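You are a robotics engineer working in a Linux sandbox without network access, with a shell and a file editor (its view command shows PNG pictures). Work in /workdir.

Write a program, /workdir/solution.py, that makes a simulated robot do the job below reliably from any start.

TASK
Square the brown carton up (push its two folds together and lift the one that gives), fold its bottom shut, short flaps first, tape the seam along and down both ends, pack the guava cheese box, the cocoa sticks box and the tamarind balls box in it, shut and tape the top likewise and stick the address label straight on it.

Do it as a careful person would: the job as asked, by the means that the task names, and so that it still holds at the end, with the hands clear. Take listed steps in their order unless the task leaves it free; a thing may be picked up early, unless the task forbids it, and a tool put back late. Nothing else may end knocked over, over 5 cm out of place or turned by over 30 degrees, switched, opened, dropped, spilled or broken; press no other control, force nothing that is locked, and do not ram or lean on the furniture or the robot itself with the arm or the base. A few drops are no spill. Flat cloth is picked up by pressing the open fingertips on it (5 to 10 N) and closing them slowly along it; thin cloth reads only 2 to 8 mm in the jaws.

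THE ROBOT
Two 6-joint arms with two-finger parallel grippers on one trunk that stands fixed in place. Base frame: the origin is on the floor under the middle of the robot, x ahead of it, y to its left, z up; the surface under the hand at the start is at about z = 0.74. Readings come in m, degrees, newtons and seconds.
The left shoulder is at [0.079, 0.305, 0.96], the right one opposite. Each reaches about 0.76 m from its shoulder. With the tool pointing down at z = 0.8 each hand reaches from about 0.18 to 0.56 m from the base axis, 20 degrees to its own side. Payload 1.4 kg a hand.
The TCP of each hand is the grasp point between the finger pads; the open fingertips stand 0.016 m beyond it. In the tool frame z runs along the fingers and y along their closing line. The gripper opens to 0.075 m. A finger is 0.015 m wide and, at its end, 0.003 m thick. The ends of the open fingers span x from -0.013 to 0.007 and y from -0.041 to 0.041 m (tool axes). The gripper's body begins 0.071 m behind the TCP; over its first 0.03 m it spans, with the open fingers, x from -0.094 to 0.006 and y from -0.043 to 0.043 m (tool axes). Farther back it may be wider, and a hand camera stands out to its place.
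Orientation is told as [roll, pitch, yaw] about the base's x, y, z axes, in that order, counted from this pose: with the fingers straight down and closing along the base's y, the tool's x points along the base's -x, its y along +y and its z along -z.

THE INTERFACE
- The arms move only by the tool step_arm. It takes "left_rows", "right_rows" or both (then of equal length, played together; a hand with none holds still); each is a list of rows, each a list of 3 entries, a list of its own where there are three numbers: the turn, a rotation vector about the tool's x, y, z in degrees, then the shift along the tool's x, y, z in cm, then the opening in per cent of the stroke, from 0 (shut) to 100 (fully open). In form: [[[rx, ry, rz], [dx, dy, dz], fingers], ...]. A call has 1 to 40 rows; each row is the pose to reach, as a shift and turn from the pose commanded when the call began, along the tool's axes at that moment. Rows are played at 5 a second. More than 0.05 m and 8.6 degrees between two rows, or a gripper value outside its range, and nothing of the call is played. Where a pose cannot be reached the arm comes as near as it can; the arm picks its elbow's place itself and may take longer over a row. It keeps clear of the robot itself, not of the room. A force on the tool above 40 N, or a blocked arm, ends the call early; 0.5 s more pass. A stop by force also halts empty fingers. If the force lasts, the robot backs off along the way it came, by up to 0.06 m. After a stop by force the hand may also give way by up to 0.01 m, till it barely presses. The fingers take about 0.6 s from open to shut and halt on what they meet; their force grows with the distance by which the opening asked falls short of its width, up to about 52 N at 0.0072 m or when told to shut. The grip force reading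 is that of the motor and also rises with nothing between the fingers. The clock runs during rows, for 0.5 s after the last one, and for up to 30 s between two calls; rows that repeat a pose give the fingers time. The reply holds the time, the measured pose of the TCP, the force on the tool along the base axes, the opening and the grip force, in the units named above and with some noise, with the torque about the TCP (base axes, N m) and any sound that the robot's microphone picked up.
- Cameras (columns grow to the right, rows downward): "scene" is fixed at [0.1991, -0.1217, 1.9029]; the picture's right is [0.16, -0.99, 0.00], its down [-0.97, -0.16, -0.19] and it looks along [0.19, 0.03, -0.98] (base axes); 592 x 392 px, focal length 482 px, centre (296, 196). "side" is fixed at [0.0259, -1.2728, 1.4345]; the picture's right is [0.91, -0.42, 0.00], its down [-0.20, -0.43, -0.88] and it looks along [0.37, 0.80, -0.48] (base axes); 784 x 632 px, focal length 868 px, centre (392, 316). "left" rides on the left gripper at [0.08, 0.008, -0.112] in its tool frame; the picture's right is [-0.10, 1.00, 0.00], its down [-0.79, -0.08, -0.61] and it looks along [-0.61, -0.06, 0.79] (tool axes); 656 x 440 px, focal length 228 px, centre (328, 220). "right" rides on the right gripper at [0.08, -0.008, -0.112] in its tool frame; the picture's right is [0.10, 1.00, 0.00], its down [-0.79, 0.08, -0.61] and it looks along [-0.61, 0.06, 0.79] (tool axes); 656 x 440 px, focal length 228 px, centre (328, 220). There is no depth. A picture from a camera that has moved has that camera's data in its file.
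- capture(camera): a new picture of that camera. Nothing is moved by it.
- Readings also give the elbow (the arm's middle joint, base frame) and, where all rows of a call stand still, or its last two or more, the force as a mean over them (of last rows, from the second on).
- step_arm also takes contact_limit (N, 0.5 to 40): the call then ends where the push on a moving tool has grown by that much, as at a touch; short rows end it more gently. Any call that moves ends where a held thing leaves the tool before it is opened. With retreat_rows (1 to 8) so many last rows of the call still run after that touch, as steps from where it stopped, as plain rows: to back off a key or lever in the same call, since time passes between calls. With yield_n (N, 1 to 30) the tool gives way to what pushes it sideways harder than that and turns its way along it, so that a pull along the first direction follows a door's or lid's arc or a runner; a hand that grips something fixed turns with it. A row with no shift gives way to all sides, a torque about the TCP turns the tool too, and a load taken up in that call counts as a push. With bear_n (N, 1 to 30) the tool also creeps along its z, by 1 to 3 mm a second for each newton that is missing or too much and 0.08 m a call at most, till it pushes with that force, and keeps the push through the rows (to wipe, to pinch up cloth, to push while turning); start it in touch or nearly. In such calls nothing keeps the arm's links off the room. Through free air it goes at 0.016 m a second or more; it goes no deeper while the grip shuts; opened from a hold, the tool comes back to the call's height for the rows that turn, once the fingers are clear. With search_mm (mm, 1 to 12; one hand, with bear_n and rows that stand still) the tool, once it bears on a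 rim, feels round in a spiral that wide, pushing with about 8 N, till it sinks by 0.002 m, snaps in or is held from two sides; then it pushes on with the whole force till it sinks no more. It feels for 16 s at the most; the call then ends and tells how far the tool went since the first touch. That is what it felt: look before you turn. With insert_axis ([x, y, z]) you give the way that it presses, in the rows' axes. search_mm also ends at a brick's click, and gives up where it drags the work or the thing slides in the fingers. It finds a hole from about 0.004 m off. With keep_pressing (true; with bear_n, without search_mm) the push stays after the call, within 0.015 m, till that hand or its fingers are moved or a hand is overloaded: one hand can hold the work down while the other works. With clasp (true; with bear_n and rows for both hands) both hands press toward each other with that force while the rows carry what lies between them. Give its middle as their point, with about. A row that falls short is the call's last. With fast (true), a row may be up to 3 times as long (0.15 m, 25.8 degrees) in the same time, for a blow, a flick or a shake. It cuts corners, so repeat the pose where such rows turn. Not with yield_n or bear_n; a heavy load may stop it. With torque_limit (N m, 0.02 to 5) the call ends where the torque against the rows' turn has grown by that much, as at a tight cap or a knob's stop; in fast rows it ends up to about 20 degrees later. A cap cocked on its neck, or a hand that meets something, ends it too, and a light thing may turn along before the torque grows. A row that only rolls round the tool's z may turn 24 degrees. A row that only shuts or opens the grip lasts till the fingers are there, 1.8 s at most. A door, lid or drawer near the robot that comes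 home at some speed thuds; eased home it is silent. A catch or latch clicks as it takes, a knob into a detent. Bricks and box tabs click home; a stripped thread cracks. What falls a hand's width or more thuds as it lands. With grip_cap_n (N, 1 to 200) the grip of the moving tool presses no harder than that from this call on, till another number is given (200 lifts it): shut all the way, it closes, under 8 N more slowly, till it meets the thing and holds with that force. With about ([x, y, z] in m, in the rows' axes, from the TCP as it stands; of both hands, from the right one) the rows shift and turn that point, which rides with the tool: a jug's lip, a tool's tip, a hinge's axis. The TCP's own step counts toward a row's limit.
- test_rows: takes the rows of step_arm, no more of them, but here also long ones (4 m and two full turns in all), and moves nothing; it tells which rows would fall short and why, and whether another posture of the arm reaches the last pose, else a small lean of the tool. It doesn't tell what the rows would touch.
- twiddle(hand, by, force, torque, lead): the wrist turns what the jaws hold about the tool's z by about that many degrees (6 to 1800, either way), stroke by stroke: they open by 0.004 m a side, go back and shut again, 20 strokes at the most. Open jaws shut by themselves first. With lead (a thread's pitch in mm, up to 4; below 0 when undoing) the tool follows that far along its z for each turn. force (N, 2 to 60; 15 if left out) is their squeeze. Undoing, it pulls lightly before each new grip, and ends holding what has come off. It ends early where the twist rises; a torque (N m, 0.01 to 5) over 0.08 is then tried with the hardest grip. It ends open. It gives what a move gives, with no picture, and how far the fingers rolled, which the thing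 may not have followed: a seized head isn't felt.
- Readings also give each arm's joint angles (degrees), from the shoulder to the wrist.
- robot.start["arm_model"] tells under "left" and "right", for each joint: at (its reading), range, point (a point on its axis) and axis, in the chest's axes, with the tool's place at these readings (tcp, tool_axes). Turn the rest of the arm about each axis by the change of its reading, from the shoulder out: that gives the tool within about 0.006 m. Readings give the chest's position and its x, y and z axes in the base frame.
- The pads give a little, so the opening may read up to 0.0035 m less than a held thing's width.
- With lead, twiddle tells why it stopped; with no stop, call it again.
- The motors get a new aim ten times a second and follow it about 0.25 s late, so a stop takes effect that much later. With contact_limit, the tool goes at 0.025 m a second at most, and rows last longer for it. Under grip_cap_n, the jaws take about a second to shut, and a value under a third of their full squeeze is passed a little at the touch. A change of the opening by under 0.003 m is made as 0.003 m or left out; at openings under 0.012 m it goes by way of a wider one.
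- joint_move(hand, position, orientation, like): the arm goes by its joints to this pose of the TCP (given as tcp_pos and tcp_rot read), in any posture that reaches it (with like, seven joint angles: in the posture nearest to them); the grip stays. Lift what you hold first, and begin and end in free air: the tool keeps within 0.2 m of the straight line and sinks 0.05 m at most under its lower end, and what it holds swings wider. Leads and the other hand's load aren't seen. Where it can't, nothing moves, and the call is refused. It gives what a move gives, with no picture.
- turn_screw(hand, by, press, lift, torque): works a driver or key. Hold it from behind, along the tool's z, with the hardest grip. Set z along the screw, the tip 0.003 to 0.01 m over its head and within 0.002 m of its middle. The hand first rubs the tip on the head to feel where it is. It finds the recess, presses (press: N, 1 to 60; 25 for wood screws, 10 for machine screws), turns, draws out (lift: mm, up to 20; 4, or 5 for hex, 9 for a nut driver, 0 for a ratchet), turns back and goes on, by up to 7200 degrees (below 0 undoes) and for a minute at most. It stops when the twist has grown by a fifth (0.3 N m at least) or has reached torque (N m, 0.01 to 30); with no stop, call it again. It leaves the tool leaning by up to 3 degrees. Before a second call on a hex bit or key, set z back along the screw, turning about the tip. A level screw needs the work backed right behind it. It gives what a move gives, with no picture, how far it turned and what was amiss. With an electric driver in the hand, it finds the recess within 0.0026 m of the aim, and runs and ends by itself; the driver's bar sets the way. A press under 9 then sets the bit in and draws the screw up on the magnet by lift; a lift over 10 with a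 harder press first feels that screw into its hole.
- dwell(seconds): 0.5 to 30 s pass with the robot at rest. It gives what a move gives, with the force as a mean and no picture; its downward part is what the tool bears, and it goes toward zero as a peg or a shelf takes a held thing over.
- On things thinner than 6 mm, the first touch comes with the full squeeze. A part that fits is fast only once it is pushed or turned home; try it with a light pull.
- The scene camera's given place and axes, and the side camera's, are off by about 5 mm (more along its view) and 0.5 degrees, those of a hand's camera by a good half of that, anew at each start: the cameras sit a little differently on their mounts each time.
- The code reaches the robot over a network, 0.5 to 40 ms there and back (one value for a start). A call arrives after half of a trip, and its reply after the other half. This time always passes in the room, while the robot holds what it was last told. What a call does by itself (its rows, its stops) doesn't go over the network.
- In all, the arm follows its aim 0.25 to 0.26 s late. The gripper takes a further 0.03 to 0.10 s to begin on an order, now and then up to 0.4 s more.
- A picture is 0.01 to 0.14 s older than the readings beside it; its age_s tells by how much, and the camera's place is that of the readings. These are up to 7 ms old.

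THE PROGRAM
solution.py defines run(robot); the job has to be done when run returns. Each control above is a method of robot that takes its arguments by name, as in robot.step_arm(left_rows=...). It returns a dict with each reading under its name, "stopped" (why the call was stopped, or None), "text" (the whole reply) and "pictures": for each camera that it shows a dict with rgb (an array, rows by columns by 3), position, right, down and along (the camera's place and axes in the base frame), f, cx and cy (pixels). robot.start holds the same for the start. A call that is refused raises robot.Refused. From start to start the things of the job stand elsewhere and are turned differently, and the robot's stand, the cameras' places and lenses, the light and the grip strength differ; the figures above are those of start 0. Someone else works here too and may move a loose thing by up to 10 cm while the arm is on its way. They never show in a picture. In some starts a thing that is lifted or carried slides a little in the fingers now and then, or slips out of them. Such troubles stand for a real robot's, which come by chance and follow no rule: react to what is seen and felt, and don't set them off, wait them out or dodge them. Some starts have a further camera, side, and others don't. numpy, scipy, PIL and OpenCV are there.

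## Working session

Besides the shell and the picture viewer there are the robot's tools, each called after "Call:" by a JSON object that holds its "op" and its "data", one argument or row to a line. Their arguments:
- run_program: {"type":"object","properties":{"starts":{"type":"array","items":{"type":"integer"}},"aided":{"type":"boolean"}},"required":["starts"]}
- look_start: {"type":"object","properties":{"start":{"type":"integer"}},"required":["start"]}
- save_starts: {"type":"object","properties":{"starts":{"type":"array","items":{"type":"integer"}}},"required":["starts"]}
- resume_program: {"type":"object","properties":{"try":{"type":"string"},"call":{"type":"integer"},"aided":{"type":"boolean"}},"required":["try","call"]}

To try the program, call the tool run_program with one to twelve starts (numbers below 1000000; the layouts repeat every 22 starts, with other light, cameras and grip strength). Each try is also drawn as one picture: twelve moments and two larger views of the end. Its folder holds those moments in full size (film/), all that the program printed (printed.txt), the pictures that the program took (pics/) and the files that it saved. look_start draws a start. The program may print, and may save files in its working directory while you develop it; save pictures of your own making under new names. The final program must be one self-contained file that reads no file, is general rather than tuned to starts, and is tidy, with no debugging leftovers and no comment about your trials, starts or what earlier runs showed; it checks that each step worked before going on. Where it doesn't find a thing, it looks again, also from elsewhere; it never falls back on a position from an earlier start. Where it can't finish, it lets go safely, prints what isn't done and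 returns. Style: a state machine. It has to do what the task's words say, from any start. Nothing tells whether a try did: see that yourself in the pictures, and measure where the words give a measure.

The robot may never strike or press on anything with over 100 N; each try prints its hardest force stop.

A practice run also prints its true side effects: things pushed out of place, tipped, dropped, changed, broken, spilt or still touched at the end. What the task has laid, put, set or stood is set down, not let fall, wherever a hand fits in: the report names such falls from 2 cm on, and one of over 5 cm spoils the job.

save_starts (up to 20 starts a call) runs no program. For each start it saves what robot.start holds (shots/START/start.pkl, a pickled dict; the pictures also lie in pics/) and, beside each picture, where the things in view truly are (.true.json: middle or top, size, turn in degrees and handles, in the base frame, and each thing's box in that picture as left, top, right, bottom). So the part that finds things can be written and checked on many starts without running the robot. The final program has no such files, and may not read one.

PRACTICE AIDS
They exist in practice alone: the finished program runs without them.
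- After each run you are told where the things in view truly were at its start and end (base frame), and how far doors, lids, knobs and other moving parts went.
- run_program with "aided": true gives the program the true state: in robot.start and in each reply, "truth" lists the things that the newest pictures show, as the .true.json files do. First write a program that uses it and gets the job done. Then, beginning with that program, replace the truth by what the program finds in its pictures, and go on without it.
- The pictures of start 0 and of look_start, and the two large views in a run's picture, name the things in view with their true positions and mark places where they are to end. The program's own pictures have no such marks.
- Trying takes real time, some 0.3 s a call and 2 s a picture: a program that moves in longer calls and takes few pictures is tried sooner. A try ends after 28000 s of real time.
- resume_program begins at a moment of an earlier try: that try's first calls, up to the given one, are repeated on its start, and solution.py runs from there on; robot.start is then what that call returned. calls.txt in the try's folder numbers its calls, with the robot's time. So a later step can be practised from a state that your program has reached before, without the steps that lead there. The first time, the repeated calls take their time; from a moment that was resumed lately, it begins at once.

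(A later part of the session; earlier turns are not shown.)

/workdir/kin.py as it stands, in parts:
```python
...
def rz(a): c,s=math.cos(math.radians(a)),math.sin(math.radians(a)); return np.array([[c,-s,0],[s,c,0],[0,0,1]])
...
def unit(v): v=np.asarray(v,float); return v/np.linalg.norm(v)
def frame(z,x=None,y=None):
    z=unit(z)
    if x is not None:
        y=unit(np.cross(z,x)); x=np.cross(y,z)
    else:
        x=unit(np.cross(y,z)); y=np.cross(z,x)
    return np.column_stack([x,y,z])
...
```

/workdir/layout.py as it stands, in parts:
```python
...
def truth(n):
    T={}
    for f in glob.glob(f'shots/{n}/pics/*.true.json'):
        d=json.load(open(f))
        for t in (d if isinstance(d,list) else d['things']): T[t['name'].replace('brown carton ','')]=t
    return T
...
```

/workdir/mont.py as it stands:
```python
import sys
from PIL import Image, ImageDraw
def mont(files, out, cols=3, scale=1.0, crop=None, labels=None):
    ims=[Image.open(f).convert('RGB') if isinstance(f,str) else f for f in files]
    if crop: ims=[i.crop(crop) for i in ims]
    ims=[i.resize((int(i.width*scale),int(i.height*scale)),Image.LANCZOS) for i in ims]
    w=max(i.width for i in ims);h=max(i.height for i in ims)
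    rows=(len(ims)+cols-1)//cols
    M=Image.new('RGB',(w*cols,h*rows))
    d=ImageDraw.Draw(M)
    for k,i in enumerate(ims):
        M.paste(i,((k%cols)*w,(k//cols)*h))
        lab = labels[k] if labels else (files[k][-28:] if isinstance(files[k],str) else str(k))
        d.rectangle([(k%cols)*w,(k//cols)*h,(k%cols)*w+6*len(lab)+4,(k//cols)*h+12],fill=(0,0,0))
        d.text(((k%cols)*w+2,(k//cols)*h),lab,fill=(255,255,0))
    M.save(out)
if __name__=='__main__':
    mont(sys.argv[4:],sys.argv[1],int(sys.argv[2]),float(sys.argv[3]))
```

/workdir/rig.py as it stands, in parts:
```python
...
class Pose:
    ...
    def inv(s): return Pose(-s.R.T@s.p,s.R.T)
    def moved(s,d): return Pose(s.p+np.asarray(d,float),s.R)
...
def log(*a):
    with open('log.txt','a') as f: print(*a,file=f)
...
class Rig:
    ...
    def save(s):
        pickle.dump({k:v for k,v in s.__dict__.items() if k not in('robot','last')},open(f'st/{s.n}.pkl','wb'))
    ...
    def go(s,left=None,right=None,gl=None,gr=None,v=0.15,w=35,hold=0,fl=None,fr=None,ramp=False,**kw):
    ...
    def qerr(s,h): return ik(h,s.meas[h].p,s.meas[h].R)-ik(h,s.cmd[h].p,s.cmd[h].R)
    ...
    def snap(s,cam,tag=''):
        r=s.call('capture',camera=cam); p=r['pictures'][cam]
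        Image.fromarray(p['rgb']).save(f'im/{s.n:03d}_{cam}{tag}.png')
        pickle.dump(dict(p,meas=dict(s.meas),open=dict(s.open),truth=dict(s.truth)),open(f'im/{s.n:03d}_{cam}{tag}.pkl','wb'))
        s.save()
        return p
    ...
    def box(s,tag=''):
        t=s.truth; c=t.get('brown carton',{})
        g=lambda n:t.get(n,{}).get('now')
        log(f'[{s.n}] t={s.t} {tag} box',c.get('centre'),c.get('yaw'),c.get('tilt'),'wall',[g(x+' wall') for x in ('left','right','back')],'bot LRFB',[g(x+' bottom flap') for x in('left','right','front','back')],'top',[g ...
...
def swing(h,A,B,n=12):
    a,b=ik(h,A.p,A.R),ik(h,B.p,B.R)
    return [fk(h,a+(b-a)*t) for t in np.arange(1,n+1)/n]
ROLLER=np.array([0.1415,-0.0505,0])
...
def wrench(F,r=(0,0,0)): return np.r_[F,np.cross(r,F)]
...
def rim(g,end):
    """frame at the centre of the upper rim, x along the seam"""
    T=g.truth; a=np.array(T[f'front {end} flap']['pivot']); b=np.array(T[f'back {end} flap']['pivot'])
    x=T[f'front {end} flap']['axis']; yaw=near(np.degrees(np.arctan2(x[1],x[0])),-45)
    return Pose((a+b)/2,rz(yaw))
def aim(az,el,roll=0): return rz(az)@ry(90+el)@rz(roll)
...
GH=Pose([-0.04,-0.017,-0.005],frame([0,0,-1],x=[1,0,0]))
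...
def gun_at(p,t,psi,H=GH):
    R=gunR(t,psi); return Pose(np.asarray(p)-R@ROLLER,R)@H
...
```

```bash
cd /workdir; ./L 4 0.55
```

```text
runs/049_start2
{'name': 'red tape gun', 'centre': [0.551, -0.468, 0.769], 'size': [0.307, 0.125, 0.058], 'yaw': 8.0, 'tilt': 0, 'foot_top_z': [0.74, 0.798], 'handles': [[0.461, -0.499, 0.769]], 'old': True}
[168] t=281.9 before box [0.345, -0.146, 0.861] -74.0 90 wall [88.9, None, 91.1] bot LRFB [90.0, 90.0, 90.1, 90.3] top [-0.9, None, 0.0, 5.6]
{'name': 'red tape gun', 'centre': [0.475, -0.335, 1.006], 'size': [0.307, 0.125, 0.058], 'yaw': 75.0, 'tilt': 93, 'foot_top_z': [0.846, 1.165], 'handles': [[0.468, -0.327, 1.1]]}
   ! 169 ['heard: rip']
[170] t=283.5 wall box [0.345, -0.146, 0.861] -74.0 90 wall [88.9, None, 91.1] bot LRFB [90.0, 90.0, 90.1, 90.3] top [-0.9, None, 0.0, 5.6]
[170]  r [0.4667, -0.2891, 1.0394] [94.8, -79.9, -76.8] err [-1.6, 9.1, 4.5] 2.1 F [3.9, -3.9, -3.0] o 0.0218 59.9
[172] t=285.6 up box [0.345, -0.146, 0.861] -74.0 90 wall [88.9, None, 91.1] bot LRFB [90.0, 90.0, 90.1, 90.3] top [-0.9, None, 0.0, 5.6]
[172]  r [0.4624, -0.2849, 1.092] [95.7, -79.3, -77.4] err [-5.9, 13.3, 7.1] 2.5 F [0.5, -1.2, -5.3] o 0.0218 59.7
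[174] t=288.1 corner box [0.345, -0.146, 0.861] -74.0 90 wall [88.9, None, 91.1] bot LRFB [90.1, 90.0, 90.1, 90.4] top [-0.9, None, 0.0, 5.6]
[174]  r [0.4478, -0.2371, 1.0985] [-78.2, -84.0, 94.5] err [-3.4, 1.5, -9.2] 1.5 F [3.4, -1.6, -1.6] o 0.0218 59.8
[176] t=291.6 top box [0.34, -0.142, 0.861] -76.0 90 wall [88.9, None, 91.1] bot LRFB [90.1, 90.0, 90.2, 90.4] top [-0.9, None, 0.0, 5.7]
[176]  r [0.4137, -0.1504, 1.0551] [-76.6, -52.4, 91.5] err [-7.4, -16.8, -42.8] 11.1 F [-0.3, -8.3, -2.6] o 0.0218 60.3
[178] t=293.7 top box [0.331, -0.108, 0.861] -80.0 90 wall [88.7, 88.7, 91.3] bot LRFB [90.1, 90.0, 90.3, 90.4] top [-0.9, None, None, 9.0]
[178]  r [0.3997, -0.1104, 1.0514] [-77.3, -48.6, 91.1] err [-7.6, -24.9, -46.5] 14.3 F [-2.3, -10.8, -4.2] o 0.0218 59.8
```

View /workdir/tmp/a.png

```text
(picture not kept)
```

```bash
cd /workdir; ls runs | tail -1; python3 - <<'E'
from PIL import Image
a=Image.open('runs/049_start2/film.png'); print(a.size)
b=Image.open('runs/049_start2/im/179_scene.png').crop((200,110,400,300)).resize((600,570),Image.LANCZOS)
w,h=a.size; c=a.crop((0,h-480,w,h))
o=Image.new('RGB',(w+600,570)); o.paste(c,(0,0)); o.paste(b,(w,0)); o.save('tmp/a.png')
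E
```

```text
049_start2
(1280, 1000)
```

View /workdir/tmp/a.png

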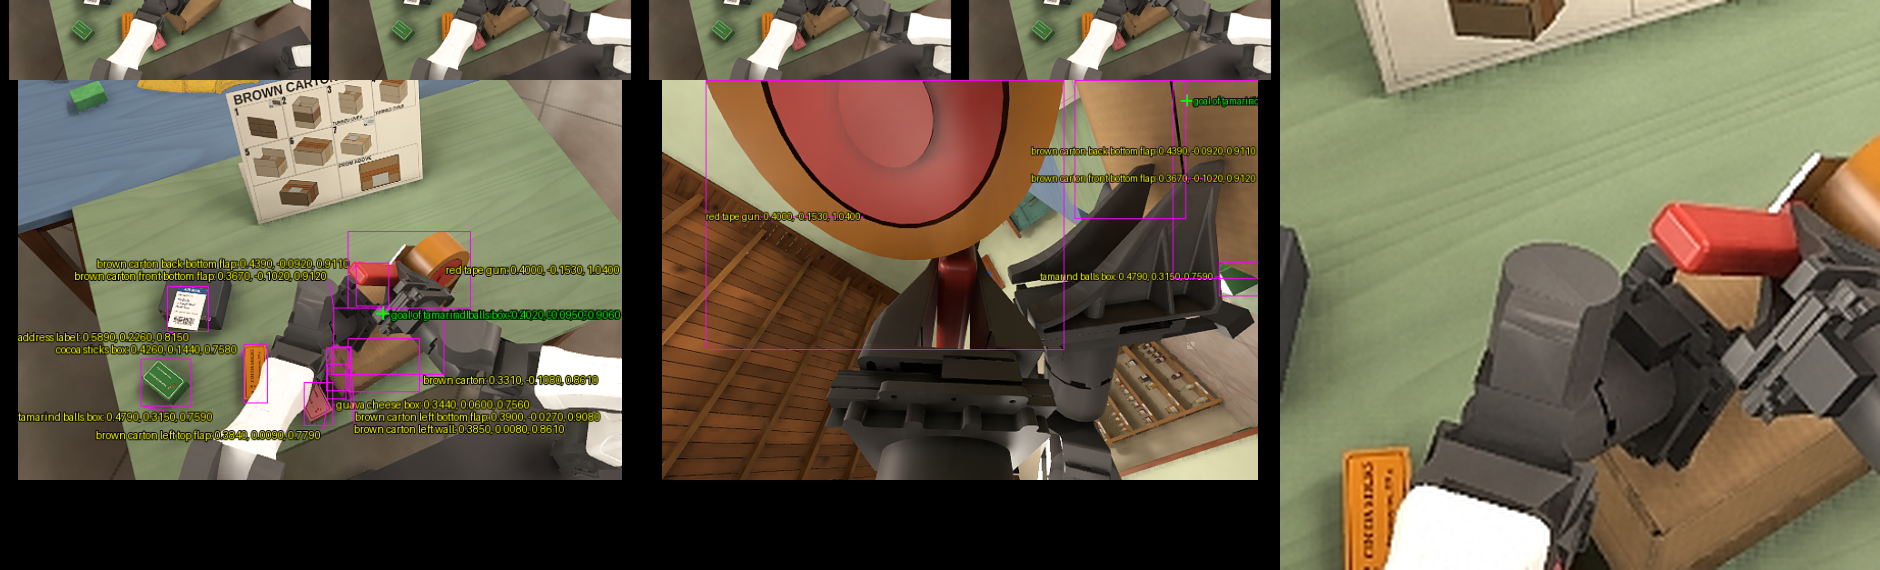

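```bash
cd /workdir; cat >> rig.py <<'E'
def roller(T,meas):
    t=T['red tape gun']; c=np.array(t['centre']); h=np.array(t['handles'][0])-c
    z=-meas.R[:,2]; x=-unit(h); z=unit(z-x*(x@z))
    G=Pose(c,frame(z,x=x)@rz(-np.degrees(np.arctan2(0.018,0.0934))))
    M=rim(type('g',(),{'truth':T}),'bottom'); L=M.inv()@G; N=M.inv()@meas@GH.inv()
    psi=lambda L:round(float(np.degrees(np.arctan2(-L.R[2,0],L.R[0,0]))))
    return f'roller true {((L@ROLLER)*1000).round()} psi {psi(L)} read {((N@ROLLER)*1000).round()} {psi(N)} grip {((G.inv()@meas.p)*1000).round()}'
E
python3 - <<'E'
from rig import *
import glob
for f in sorted(glob.glob('runs/049_start2/im/*right.pkl'))[2:]:
    d=pickle.load(open(f,'rb')); print(f[-14:],roller(d['truth'],d['meas']['right']),d['truth']['red tape gun']['foot_top_z'])
print(list(d['truth']))
E
```

```text
/168_right.pkl roller true [154.   7. -42.] psi 95 read [143.   4. -43.] 99 grip [-36. -16.  -7.] [0.846, 1.165]
/170_right.pkl roller true [121.   3. -46.] psi 96 read [106.   1. -46.] 100 grip [-35. -19.  -7.] [0.842, 1.162]
/172_right.pkl roller true [112.   1.   8.] psi 97 read [99. -2.  8.] 101 grip [-36. -19.  -7.] [0.893, 1.215]
/174_right.pkl roller true [113.  -5.   7.] psi 80 read [100.  -7.   3.] 84 grip [-35. -18.  -7.] [0.904, 1.229]
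/176_right.pkl roller true [119. -33.  -9.] psi 49 read [106. -34. -20.] 53 grip [-37. -21.  -7.] [0.883, 1.2]
/178_right.pkl roller true [120. -28.  -6.] psi 45 read [106. -32. -17.] 49 grip [-38. -21.  -7.] [0.886, 1.195]
['brown carton', 'guava cheese box', 'inside', 'cocoa sticks box', 'tamarind balls box', 'address label', 'left bottom flap', 'front bottom flap', 'back bottom flap', 'red tape gun', 'left wall', 'back wall', 'right bottom flap', 'right wall', 'left top flap', 'back top flap', 'label feeder']
```

```bash
cd /workdir; cat > exp.py <<'E'
from rig import *
def look(h,target,az,el,d,roll=0):
    """tool pose whose camera looks at target from distance d"""
    R=aim(az,el,roll); c=1 if h=='left' else -1
    return Pose(np.asarray(target)-R@(np.array([0.08,0.008*c,-0.112])+d*unit([-0.15,0,1])),R)
def run(robot):
    g=Rig(robot,('049_start2',172))
    M=Pose([0.414,-0.127,0.912],rz(-74)); t=-M.R[:,0]
    H=Pose([-0.036,-0.019,-0.007],rz(-4)@GH.R)
    G=lambda x,z,psi:gun_at(M@[x,0,z],t,psi,H)
    def step(x,z,psi,F,tag,cam='left'):
        g.go(right=G(x,z,psi),v=0.04,fr=wrench(M.R@F,M@[x,0,z]-G(x,z,psi).p)); g.snap(cam); g.snap('scene') ; g.box(tag); log('     ',roller(g.truth,g.meas['right']),g.force['right'],g.qerr('right').round(1))
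    step(0.115,0.028,90,[0,0,0],'over')
    step(0.09,0.028,80,[0,0,0],'over')
    step(0.085,0.012,80,[0,0,-3],'down')
    step(0.05,0.012,80,[0,0,-3],'top')
    step(0.0,0.012,80,[0,0,-3],'top')
    g.go(left=g.cmd['left'].moved([0,0,0.02]),fl=np.zeros(6)); g.go(left=g.cmd['left'].moved(t*0.12)); g.snap('scene'); g.box('let go'); g.snap('side')
E
python3 -O dry.py 2
```

```text
dry ok
```

Call:
{"op": "resume_program", "data": {
  "try": "049_start2",
  "call": 172,
  "aided": true
}}

```text
start 2: the program ran to its end; ended at 299 s after 19 calls; force stops 0; side effects: parcel gun is still touched; picture: runs/050_start2/film.png
truly, at the start (base frame, m): brown carton middle [0.399, -0.11, 0.742], turned -3.0 degrees; guava cheese box middle [0.344, 0.06, 0.756], turned 5.0 degrees; brown carton inside top [0.397, -0.154, 0.813], turned -3.0 degrees; cocoa sticks box middle [0.426, 0.144, 0.758], turned -18.0 degrees; tamarind balls box middle [0.479, 0.315, 0.759], turned 31.0 degrees; address label middle [0.589, 0.226, 0.815], turned -120.0 degrees; brown carton left bottom flap middle [0.359, -0.19, 0.748], turned to 0.0 degrees (shut 90.0, open 0.0); brown carton left wall middle [0.364, -0.107, 0.748], turned to 2.0 degrees (shut 90.0, open 0.0); brown carton front bottom flap middle [0.394, -0.196, 0.742], turned to 0.0 degrees (shut 90.0, open 0.0); brown carton left top flap middle [0.369, -0.025, 0.748], turned to 0.0 degrees (shut 90.0, open 0.0); brown carton front top flap middle [0.405, -0.023, 0.742], turned to 0.0 degrees (shut 90.0, open 0.0); brown carton back bottom flap middle [0.534, -0.204, 0.751], turned to 0.0 degrees (shut 90.0, open 0.0); brown carton back wall middle [0.539, -0.118, 0.751], turned to 178.0 degrees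 (shut 90.0, open 0.0); brown carton back top flap middle [0.544, -0.032, 0.751], turned to 0.0 degrees (shut 90.0, open 0.0); brown carton right top flap middle [0.579, -0.038, 0.744], turned to -0.0 degrees (shut 90.0, open 0.0); label feeder middle [0.622, 0.207, 0.777], turned -120.0 degrees
truly, at the end (base frame, m): brown carton middle [0.345, -0.146, 0.861], turned -74.0 degrees; guava cheese box middle [0.344, 0.06, 0.756], turned 5.0 degrees; brown carton inside top [0.414, -0.125, 0.906], turned -74.0 degrees; cocoa sticks box middle [0.426, 0.144, 0.758], turned -18.0 degrees; tamarind balls box middle [0.479, 0.315, 0.759], turned 31.0 degrees; address label middle [0.589, 0.226, 0.815], turned -120.0 degrees; red tape gun middle [0.419, -0.15, 1.075], turned -58.0 degrees; brown carton left wall middle [0.385, -0.024, 0.861], turned to 88.9 degrees (shut 90.0, open 0.0); brown carton left bottom flap middle [0.394, -0.058, 0.908], turned to 90.2 degrees (shut 90.0, open 0.0); brown carton left top flap middle [0.384, -0.024, 0.779], turned to -0.9 degrees (shut 90.0, open 0.0); brown carton front bottom flap middle [0.38, -0.136, 0.912], turned to 90.3 degrees (shut 90.0, open 0.0); brown carton back bottom flap middle [0.45, -0.118, 0.912], turned to 90.3 degrees (shut 90.0, open 0.0); brown carton back wall middle [0.484, -0.107, 0.861], turned to 91.1 degrees (shut 90.0, open 0.0); brown carton front top flap middle [0.345, -0.146, 0.775], turned to -0.6 degrees (shut 90.0, open 0.0); brown carton back top flap middle [0.48, -0.109, 0.775], turned to 6.1 degrees (shut 90.0, open 0.0); label feeder middle [0.622, 0.207, 0.777], turned -120.0 degrees
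truly, parts that move: brown carton left bottom flap turns from 90 (shut) to 0 (open) degrees: 0 at the start, 0 to 90.2 on the way, 90.2 at the end; brown carton left wall turns from 90 (shut) to 0 (open) degrees: 2 at the start, 2 to 88.9 on the way, 88.9 at the end; brown carton front bottom flap turns from 90 (shut) to 0 (open) degrees: 0 at the start, 0 to 90.3 on the way, 90.3 at the end; brown carton left top flap turns from 90 (shut) to 0 (open) degrees: 0 at the start, -0.9 to 0 on the way, -0.9 at the end; brown carton front top flap turns from 90 (shut) to 0 (open) degrees: 0 at the start, -0.6 to 0 on the way, -0.6 at the end; brown carton back bottom flap turns from 90 (shut) to 0 (open) degrees: 0 at the start, 0 to 90.4 on the way, 90.3 at the end; brown carton back wall turns from 90 (shut) to 0 (open) degrees: 178 at the start, 91.1 to 178 on the way, 91.1 at the end; brown carton back top flap turns from 90 (shut) to 0 (open) degrees: 0 at the start, 0 to 6.2 on the way, 6.1 at the end
```

```bash
cd /workdir; W=150 ./L 3 0.8 '1[89][0169]_*'; ls runs/050*/im/*.png | tail -5
```

```text
runs/050_start2
[175] t=287.5 over box [0.345, -0.146, 0.861] -74.0 90 wall [88.9, None, 91.1] bot LRFB [90.1, 90.0, 90.1, 90.3] top [-0.9, None, 0.0, 5.6]
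      roller true [110.   7.  39.] psi 90 read [98.  4. 37.] 93 grip [-36. -17.  -7.] [ 4.3 -1.  -1.7] [ 0.5 -1.7  0.5 -1.  -0.1  0. ]
[178] t=289.9 over box [0.345, -0.146, 0.861] -74.0 90 wall [88.9, None, 91.1] bot LRFB [90.1, 90.0, 90.1, 90.3] top [-0.9, None, 0.0, 5.6]
      roller true [83.  9. 39.] psi 80 read [71.  6. 36.] 84 grip [-36. -17.  -7.] [ 0.4 -1.7 -5. ] [ 0.8 -1.2  0.1 -1.2  0.  -0.1]
   ! 179 ['heard: snap, rip']
[181] t=291.4 down box [0.345, -0.146, 0.861] -74.0 90 wall [88.9, None, 91.1] bot LRFB [90.2, 90.2, 90.3, 90.4] top [-0.9, None, -0.6, 6.2]
      roller true [80.  6. 14.] psi 80 read [69.  1.  8.] 84 grip [-34. -18.  -7.] [-1.5 -0.2  3.7] [ 0.6 -0.6  1.1 -1.2 -0.2 -0.3]
   ! 182 ['heard: rip']
[184] t=293.2 top box [0.345, -0.146, 0.861] -74.0 90 wall [88.9, None, 91.1] bot LRFB [90.2, 90.2, 90.3, 90.4] top [-0.9, None, -0.6, 6.2]
      roller true [49.  3. 15.] psi 79 read [36.  0.  9.] 83 grip [-34. -18.  -6.] [ 0.9 -0.7  0.7] [ 0.8 -1.   1.3 -1.3 -0.4 -1. ]
   ! 185 ['heard: rip']
[187] t=295.4 top box [0.345, -0.146, 0.861] -74.0 90 wall [88.9, None, 91.1] bot LRFB [90.2, None, 90.3, 90.4] top [-0.9, None, -0.6, 6.2]
      roller true [ 0.  6. 15.] psi 79 read [-12.   2.   9.] 83 grip [-34. -18.  -6.] [-1.1 -1.7  0. ] [ 0.6 -0.9  1.7 -2.3 -0.5 -1.3]
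[190] t=299.0 let go box [0.345, -0.146, 0.861] -74.0 90 wall [88.9, None, 91.1] bot LRFB [90.2, None, 90.3, 90.3] top [-0.9, None, -0.6, 6.1]
runs/050_start2/im/184_scene.png
runs/050_start2/im/186_left.png
runs/050_start2/im/187_scene.png
runs/050_start2/im/190_scene.png
runs/050_start2/im/191_side.png
```

View /workdir/tmp/a.png

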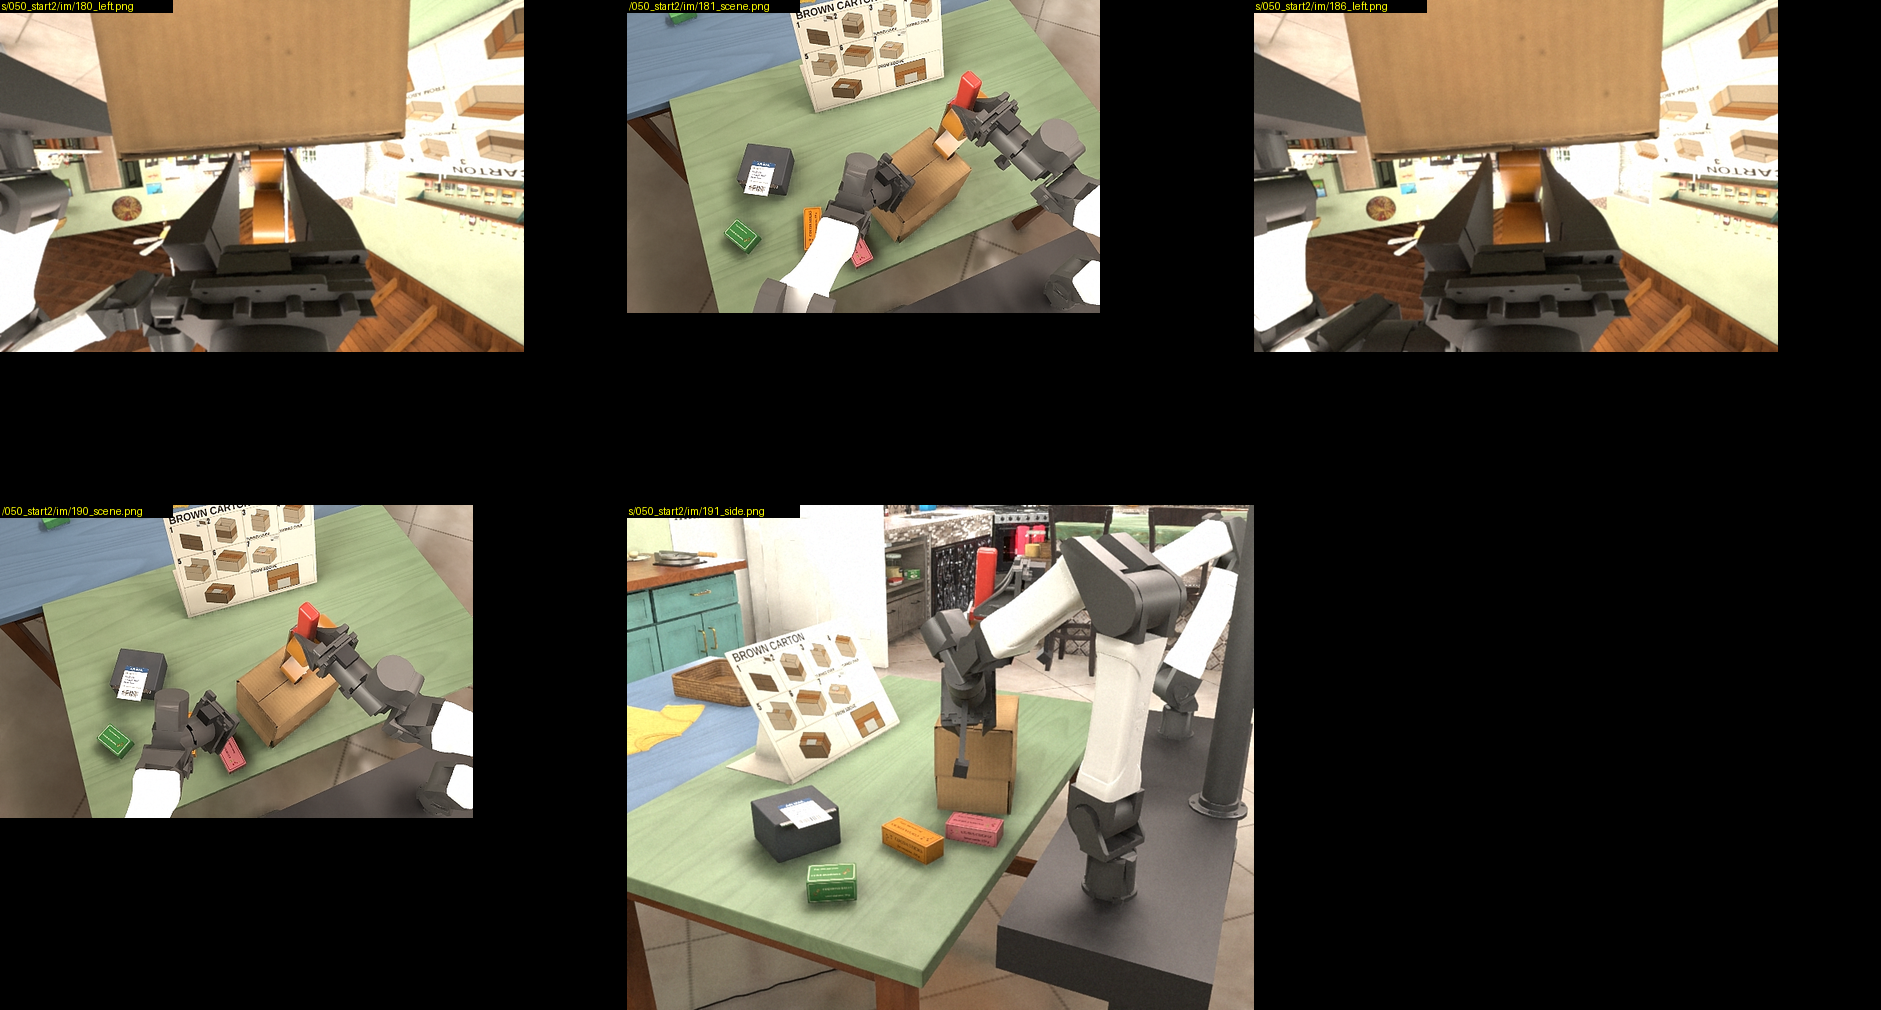

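```bash
cd /workdir; cat >> rig.py <<'E'
def look(h,target,az,el,d,roll=0):
    """tool pose whose camera looks at target from distance d"""
    R=aim(az,el,roll); c=1 if h=='left' else -1
    return Pose(np.asarray(target)-R@(np.array([0.08,0.008*c,-0.112])+d*unit([-0.15,0,1])),R)
E
cat > exp.py <<'E'
from rig import *
def run(robot):
    g=Rig(robot,('050_start2',191))
    M=Pose([0.414,-0.127,0.912],rz(-74)); t=-M.R[:,0]
    H=Pose([-0.036,-0.019,-0.007],rz(-4)@GH.R)
    G=lambda x,z,psi:gun_at(M@[x,0,z],t,psi,H)
    def step(x,z,psi,F,tag,cam='left'):
        g.go(right=G(x,z,psi),v=0.04,fr=wrench(M.R@F,M@[x,0,z]-G(x,z,psi).p)); g.snap(cam); g.box(tag); log('     ',roller(g.truth,g.meas['right']),g.force['right'],g.qerr('right').round(1))
    g.go(left=swing('left',g.cmd['left'],look('left',M@[-0.05,0,0],-82,28,0.30,-90)),gl=100); g.snap('left')
    step(0.0,0.04,80,[0,0,0],'lift')
    step(0.0,0.09,70,[0,0,0],'lift'); g.snap('side')
    step(0.08,0.09,80,[0,0,0],'back'); g.snap('scene')
    step(0.2,0.09,80,[0,0,0],'back'); g.snap('scene')
E
python3 -O dry.py 2
```

```text
dry ok
```

Call:
{"op": "resume_program", "data": {
  "try": "050_start2",
  "call": 191,
  "aided": true
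}}

```text
start 2: the program ran to its end; ended at 314 s after 13 calls; force stops 0; side effects: parcel gun is still touched; picture: runs/051_start2/film.png
truly, at the start (base frame, m): brown carton middle [0.399, -0.11, 0.742], turned -3.0 degrees; guava cheese box middle [0.344, 0.06, 0.756], turned 5.0 degrees; brown carton inside top [0.397, -0.154, 0.813], turned -3.0 degrees; cocoa sticks box middle [0.426, 0.144, 0.758], turned -18.0 degrees; tamarind balls box middle [0.479, 0.315, 0.759], turned 31.0 degrees; address label middle [0.589, 0.226, 0.815], turned -120.0 degrees; brown carton left bottom flap middle [0.359, -0.19, 0.748], turned to 0.0 degrees (shut 90.0, open 0.0); brown carton left wall middle [0.364, -0.107, 0.748], turned to 2.0 degrees (shut 90.0, open 0.0); brown carton front bottom flap middle [0.394, -0.196, 0.742], turned to 0.0 degrees (shut 90.0, open 0.0); brown carton left top flap middle [0.369, -0.025, 0.748], turned to 0.0 degrees (shut 90.0, open 0.0); brown carton front top flap middle [0.405, -0.023, 0.742], turned to 0.0 degrees (shut 90.0, open 0.0); brown carton back bottom flap middle [0.534, -0.204, 0.751], turned to 0.0 degrees (shut 90.0, open 0.0); brown carton back wall middle [0.539, -0.118, 0.751], turned to 178.0 degrees (shut 90.0, open 0.0); brown carton back top flap middle [0.544, -0.032, 0.751], turned to 0.0 degrees (shut 90.0, open 0.0); brown carton right top flap middle [0.579, -0.038, 0.744], turned to -0.0 degrees (shut 90.0, open 0.0); label feeder middle [0.622, 0.207, 0.777], turned -120.0 degrees
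truly, at the end (base frame, m): brown carton middle [0.345, -0.146, 0.861], turned -74.0 degrees; guava cheese box middle [0.344, 0.06, 0.756], turned 5.0 degrees; brown carton inside top [0.414, -0.125, 0.906], turned -74.0 degrees; cocoa sticks box middle [0.426, 0.144, 0.758], turned -18.0 degrees; tamarind balls box middle [0.479, 0.315, 0.759], turned 31.0 degrees; address label middle [0.589, 0.226, 0.815], turned -120.0 degrees; red tape gun middle [0.472, -0.337, 1.158], turned -60.0 degrees; brown carton left bottom flap middle [0.394, -0.058, 0.908], turned to 90.2 degrees (shut 90.0, open 0.0); brown carton left wall middle [0.384, -0.024, 0.861], turned to 88.9 degrees (shut 90.0, open 0.0); brown carton back bottom flap middle [0.449, -0.118, 0.912], turned to 90.3 degrees (shut 90.0, open 0.0); brown carton front bottom flap middle [0.379, -0.136, 0.912], turned to 90.3 degrees (shut 90.0, open 0.0); brown carton back wall middle [0.484, -0.108, 0.861], turned to 91.1 degrees (shut 90.0, open 0.0); brown carton left top flap middle [0.384, -0.024, 0.779], turned to -0.9 degrees (shut 90.0, open 0.0); brown carton right bottom flap middle [0.435, -0.195, 0.908], turned to 90.2 degrees (shut 90.0, open 0.0); brown carton back top flap middle [0.48, -0.109, 0.775], turned to 5.9 degrees (shut 90.0, open 0.0); brown carton front top flap middle [0.345, -0.146, 0.775], turned to -0.3 degrees (shut 90.0, open 0.0)
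truly, parts that move: brown carton left bottom flap turns from 90 (shut) to 0 (open) degrees: 0 at the start, 0 to 90.2 on the way, 90.2 at the end; brown carton left wall turns from 90 (shut) to 0 (open) degrees: 2 at the start, 2 to 88.9 on the way, 88.9 at the end; brown carton front bottom flap turns from 90 (shut) to 0 (open) degrees: 0 at the start, 0 to 90.3 on the way, 90.3 at the end; brown carton left top flap turns from 90 (shut) to 0 (open) degrees: 0 at the start, -0.9 to 0 on the way, -0.9 at the end; brown carton front top flap turns from 90 (shut) to 0 (open) degrees: 0 at the start, -0.6 to 0 on the way, -0.3 at the end; brown carton back bottom flap turns from 90 (shut) to 0 (open) degrees: 0 at the start, 0 to 90.4 on the way, 90.3 at the end; brown carton back wall turns from 90 (shut) to 0 (open) degrees: 178 at the start, 91.1 to 178 on the way, 91.1 at the end; brown carton back top flap turns from 90 (shut) to 0 (open) degrees: 0 at the start, 0 to 6.2 on the way, 5.9 at the end
```

```bash
cd /workdir; W=130 ./L 3 0.8 '*_[ls][ec]*'
```

```text
runs/051_start2
[195] t=303.9 lift box [0.345, -0.146, 0.861] -74.0 90 wall [88.9, None, 91.1] bot LRFB [90.2, 90.2, 90.3, 90.3] top [-0.9, None, 
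      roller true [-9.  6. 48.] psi 80 read [-21.   4.  45.] 84 grip [-36. -17.  -7.] [-0.8 -1.4 -7.7] [ 1.5 -1.   0.5 -1.7 -0.9 -
[197] t=306.2 lift box [0.345, -0.146, 0.861] -74.0 90 wall [88.9, None, 91.1] bot LRFB [90.2, 90.2, 90.3, 90.3] top [-0.9, None, 
      roller true [-11.   6.  99.] psi 71 read [-22.   3.  93.] 75 grip [-35. -16.  -7.] [-1.7 -2.9 -7.1] [ 1.4 -1.3  0.9 -2.4 -1.
   ! 199 ['heard: snap']
[200] t=309.9 back box [0.345, -0.146, 0.861] -74.0 90 wall [88.9, None, 91.1] bot LRFB [90.2, 90.2, 90.3, 90.3] top [-0.9, None, 
      roller true [ 75.   7. 102.] psi 79 read [64.  4. 98.] 83 grip [-36. -16.  -7.] [-1.7 -0.3 -7.9] [ 1.3 -1.4  0.2 -1.1 -1.3 -
[203] t=313.9 back box [0.345, -0.146, 0.861] -74.0 90 wall [88.9, None, 91.1] bot LRFB [90.2, 90.2, 90.3, 90.3] top [-0.9, None, 
      roller true [195.   3.  98.] psi 79 read [183.   1.  94.] 83 grip [-36. -17.  -7.] [-3.6  1.9 -7.2] [ 0.7 -1.6  0.4 -0.3 -0.
```

View /workdir/tmp/a.png

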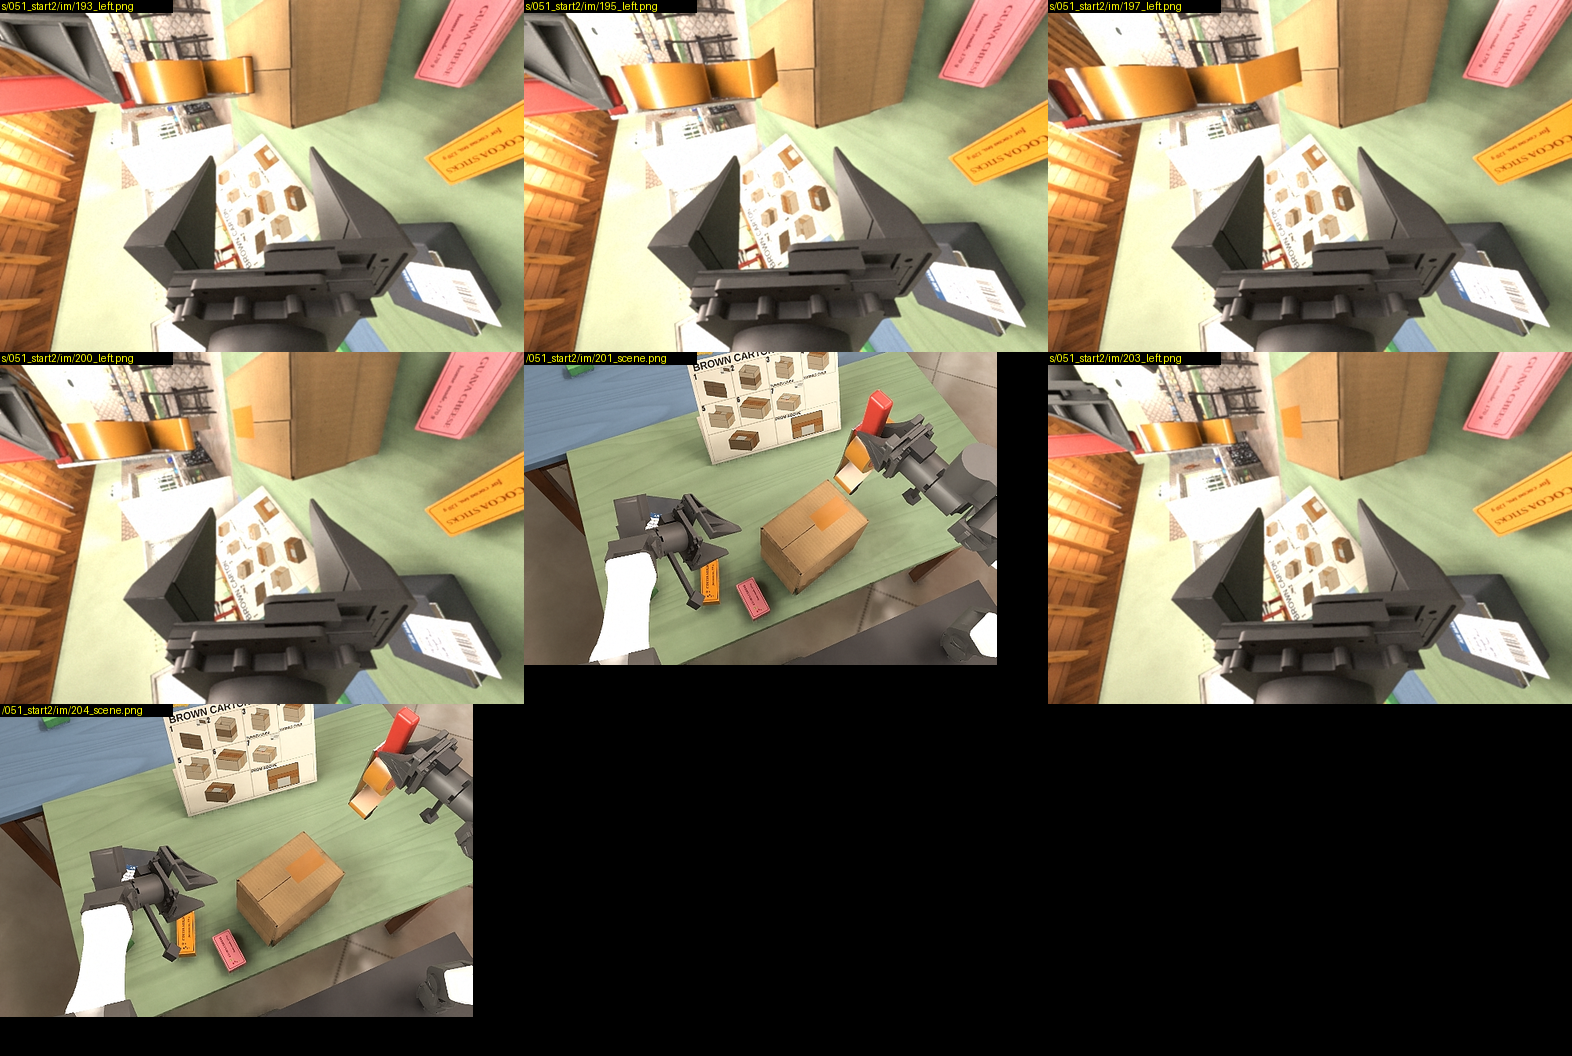

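```bash
cd /workdir; cat > exp.py <<'E'
from rig import *
def run(robot):
    g=Rig(robot,('051_start2',204))
    M=Pose([0.414,-0.127,0.912],rz(-74)); t=-M.R[:,0]
    H=Pose([-0.036,-0.019,-0.007],rz(-4)@GH.R)
    G=lambda x,z,psi:gun_at(M@[x,-0.004,z],t,psi,H)
    def step(x,z,psi,F,cam='left'):
        g.go(right=G(x,z,psi),v=0.04,fr=wrench(M.R@F,M@[x,0,z]-G(x,z,psi).p)); g.snap(cam); log(g.n,roller(g.truth,g.meas['right'])[:36],g.truth['brown carton']['centre'],g.truth['brown carton']['tilt'])
    g.go(right=G(0.36,0.05,0)); g.snap('right')
    g.go(right=G(0.1,0.09,70)); g.go(right=G(0.01,0.03,70))
    step(0.01,0.008,70,[0,0,-2])
    for x in np.arange(0,-0.101,-0.0125): step(x,0.008,np.interp(-x,[0,.1],[70,60]),[0,0,-2])
    g.snap('scene')
    step(-0.112,0.008,45,[0,0,0])
    step(-0.118,0.0,25,[0,0,0])
    for z in(-0.012,-0.024,-0.036,-0.048,-0.06): step(-0.112,z,20,[0,0,0])
E
python3 -O dry.py 2
```

```text
call 232 {'arms': (-0.022, 9)}
call 234 {'arms': (-0.025, 0)}
call 236 {'arms': (-0.009, 0)}
call 238 {'arms': (0.002, 0)}
dry ok
```

```bash
cd /workdir; sed -i "s/    g.snap('scene')/    g.snap('scene'); g.go(left=g.cmd['left'].moved([0.03,0.12,-0.02]))/" exp.py; python3 -O dry.py 2
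```

```text
dry ok
```

Call:
{"op": "resume_program", "data": {
  "try": "051_start2",
  "call": 204,
  "aided": true
}}

```text
start 2: the program ran to its end; ended at 346 s after 40 calls; force stops 0; side effects: parcel gun is still touched; picture: runs/052_start2/film.png
truly, at the start (base frame, m): brown carton middle [0.399, -0.11, 0.742], turned -3.0 degrees; guava cheese box middle [0.344, 0.06, 0.756], turned 5.0 degrees; brown carton inside top [0.397, -0.154, 0.813], turned -3.0 degrees; cocoa sticks box middle [0.426, 0.144, 0.758], turned -18.0 degrees; tamarind balls box middle [0.479, 0.315, 0.759], turned 31.0 degrees; address label middle [0.589, 0.226, 0.815], turned -120.0 degrees; brown carton left bottom flap middle [0.359, -0.19, 0.748], turned to 0.0 degrees (shut 90.0, open 0.0); brown carton left wall middle [0.364, -0.107, 0.748], turned to 2.0 degrees (shut 90.0, open 0.0); brown carton front bottom flap middle [0.394, -0.196, 0.742], turned to 0.0 degrees (shut 90.0, open 0.0); brown carton left top flap middle [0.369, -0.025, 0.748], turned to 0.0 degrees (shut 90.0, open 0.0); brown carton front top flap middle [0.405, -0.023, 0.742], turned to 0.0 degrees (shut 90.0, open 0.0); brown carton back bottom flap middle [0.534, -0.204, 0.751], turned to 0.0 degrees (shut 90.0, open 0.0); brown carton back wall middle [0.539, -0.118, 0.751], turned to 178.0 degrees (shut 90.0, open 0.0); brown carton back top flap middle [0.544, -0.032, 0.751], turned to 0.0 degrees (shut 90.0, open 0.0); brown carton right top flap middle [0.579, -0.038, 0.744], turned to -0.0 degrees (shut 90.0, open 0.0); label feeder middle [0.622, 0.207, 0.777], turned -120.0 degrees
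truly, at the end (base frame, m): brown carton middle [0.346, -0.152, 0.861], turned -73.0 degrees; guava cheese box middle [0.344, 0.06, 0.756], turned 5.0 degrees; brown carton inside top [0.415, -0.131, 0.906], turned -73.0 degrees; cocoa sticks box middle [0.426, 0.144, 0.758], turned -18.0 degrees; tamarind balls box middle [0.479, 0.315, 0.759], turned 31.0 degrees; address label middle [0.589, 0.226, 0.815], turned -120.0 degrees; red tape gun middle [0.345, 0.092, 0.947], turned -72.0 degrees; brown carton left wall middle [0.384, -0.03, 0.861], turned to 88.9 degrees (shut 90.0, open 0.0); brown carton left bottom flap middle [0.394, -0.064, 0.908], turned to 90.3 degrees (shut 90.0, open 0.0); brown carton left top flap middle [0.384, -0.03, 0.779], turned to -0.9 degrees (shut 90.0, open 0.0); brown carton front bottom flap middle [0.38, -0.142, 0.912], turned to 90.3 degrees (shut 90.0, open 0.0); label feeder middle [0.622, 0.207, 0.777], turned -120.0 degrees; brown carton back bottom flap middle [0.45, -0.123, 0.912], turned to 90.3 degrees (shut 90.0, open 0.0); brown carton back wall middle [0.484, -0.113, 0.861], turned to 91.1 degrees (shut 90.0, open 0.0); brown carton front top flap middle [0.346, -0.152, 0.775], turned to -0.1 degrees (shut 90.0, open 0.0); brown carton back top flap middle [0.481, -0.114, 0.775], turned to 5.5 degrees (shut 90.0, open 0.0)
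truly, parts that move: brown carton left bottom flap turns from 90 (shut) to 0 (open) degrees: 0 at the start, 0 to 90.3 on the way, 90.3 at the end; brown carton left wall turns from 90 (shut) to 0 (open) degrees: 2 at the start, 2 to 88.9 on the way, 88.9 at the end; brown carton front bottom flap turns from 90 (shut) to 0 (open) degrees: 0 at the start, 0 to 90.4 on the way, 90.3 at the end; brown carton left top flap turns from 90 (shut) to 0 (open) degrees: 0 at the start, -0.9 to 0 on the way, -0.9 at the end; brown carton front top flap turns from 90 (shut) to 0 (open) degrees: 0 at the start, -0.6 to 0 on the way, -0.1 at the end; brown carton back bottom flap turns from 90 (shut) to 0 (open) degrees: 0 at the start, 0 to 90.3 on the way, 90.3 at the end; brown carton back wall turns from 90 (shut) to 0 (open) degrees: 178 at the start, 91.1 to 178 on the way, 91.1 at the end; brown carton back top flap turns from 90 (shut) to 0 (open) degrees: 0 at the start, 0 to 6.1 on the way, 5.5 at the end
```

```bash
cd /workdir; W=130 ./L 3 0.7 '2[034][0246]_*'; python3 mont.py tmp/a.png 4 0.7 runs/052*/im/*right.png runs/052*/im/*scene.png $(ls runs/052*/im/*left.png | tail -4 | sed -n '1p;4p')
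```

```text
runs/052_start2
   ! 209 ['heard: rip']
210 roller true [ 1.  2. 14.] psi 70 rea [0.345, -0.146, 0.861] 90
212 roller true [-3.  4. 14.] psi 70 rea [0.345, -0.146, 0.861] 90
   ! 213 ['heard: rip']
214 roller true [-16.   3.  14.] psi 69  [0.345, -0.146, 0.861] 90
   ! 215 ['heard: rip']
216 roller true [-29.   5.  14.] psi 67  [0.345, -0.146, 0.861] 90
   ! 217 ['heard: rip']
218 roller true [-38.   3.  14.] psi 66  [0.345, -0.146, 0.861] 90
220 roller true [-52.   5.  14.] psi 65  [0.345, -0.146, 0.861] 90
   ! 221 ['heard: rip']
222 roller true [-62.   4.  14.] psi 63  [0.345, -0.146, 0.861] 90
   ! 223 ['heard: rip']
224 roller true [-77.   5.  14.] psi 62  [0.345, -0.146, 0.861] 90
226 roller true [-87.   6.  13.] psi 60  [0.345, -0.146, 0.861] 90
   ! 227 ['heard: rip']
228 roller true [-101.    3.   14.] psi  [0.345, -0.146, 0.861] 90
232 roller true [-118.    0.    9.] psi  [0.345, -0.146, 0.861] 90
234 roller true [-124.   -0.   -6.] psi  [0.345, -0.149, 0.861] 90
236 roller true [-121.    1.  -14.] psi  [0.346, -0.152, 0.861] 90
238 roller true [-123.    2.  -27.] psi  [0.346, -0.152, 0.861] 90
240 roller true [-123.    2.  -40.] psi  [0.346, -0.152, 0.861] 90
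242 roller true [-122.    2.  -50.] psi  [0.346, -0.152, 0.861] 90
244 roller true [-121.    0.  -63.] psi  [0.346, -0.152, 0.861] 90
```

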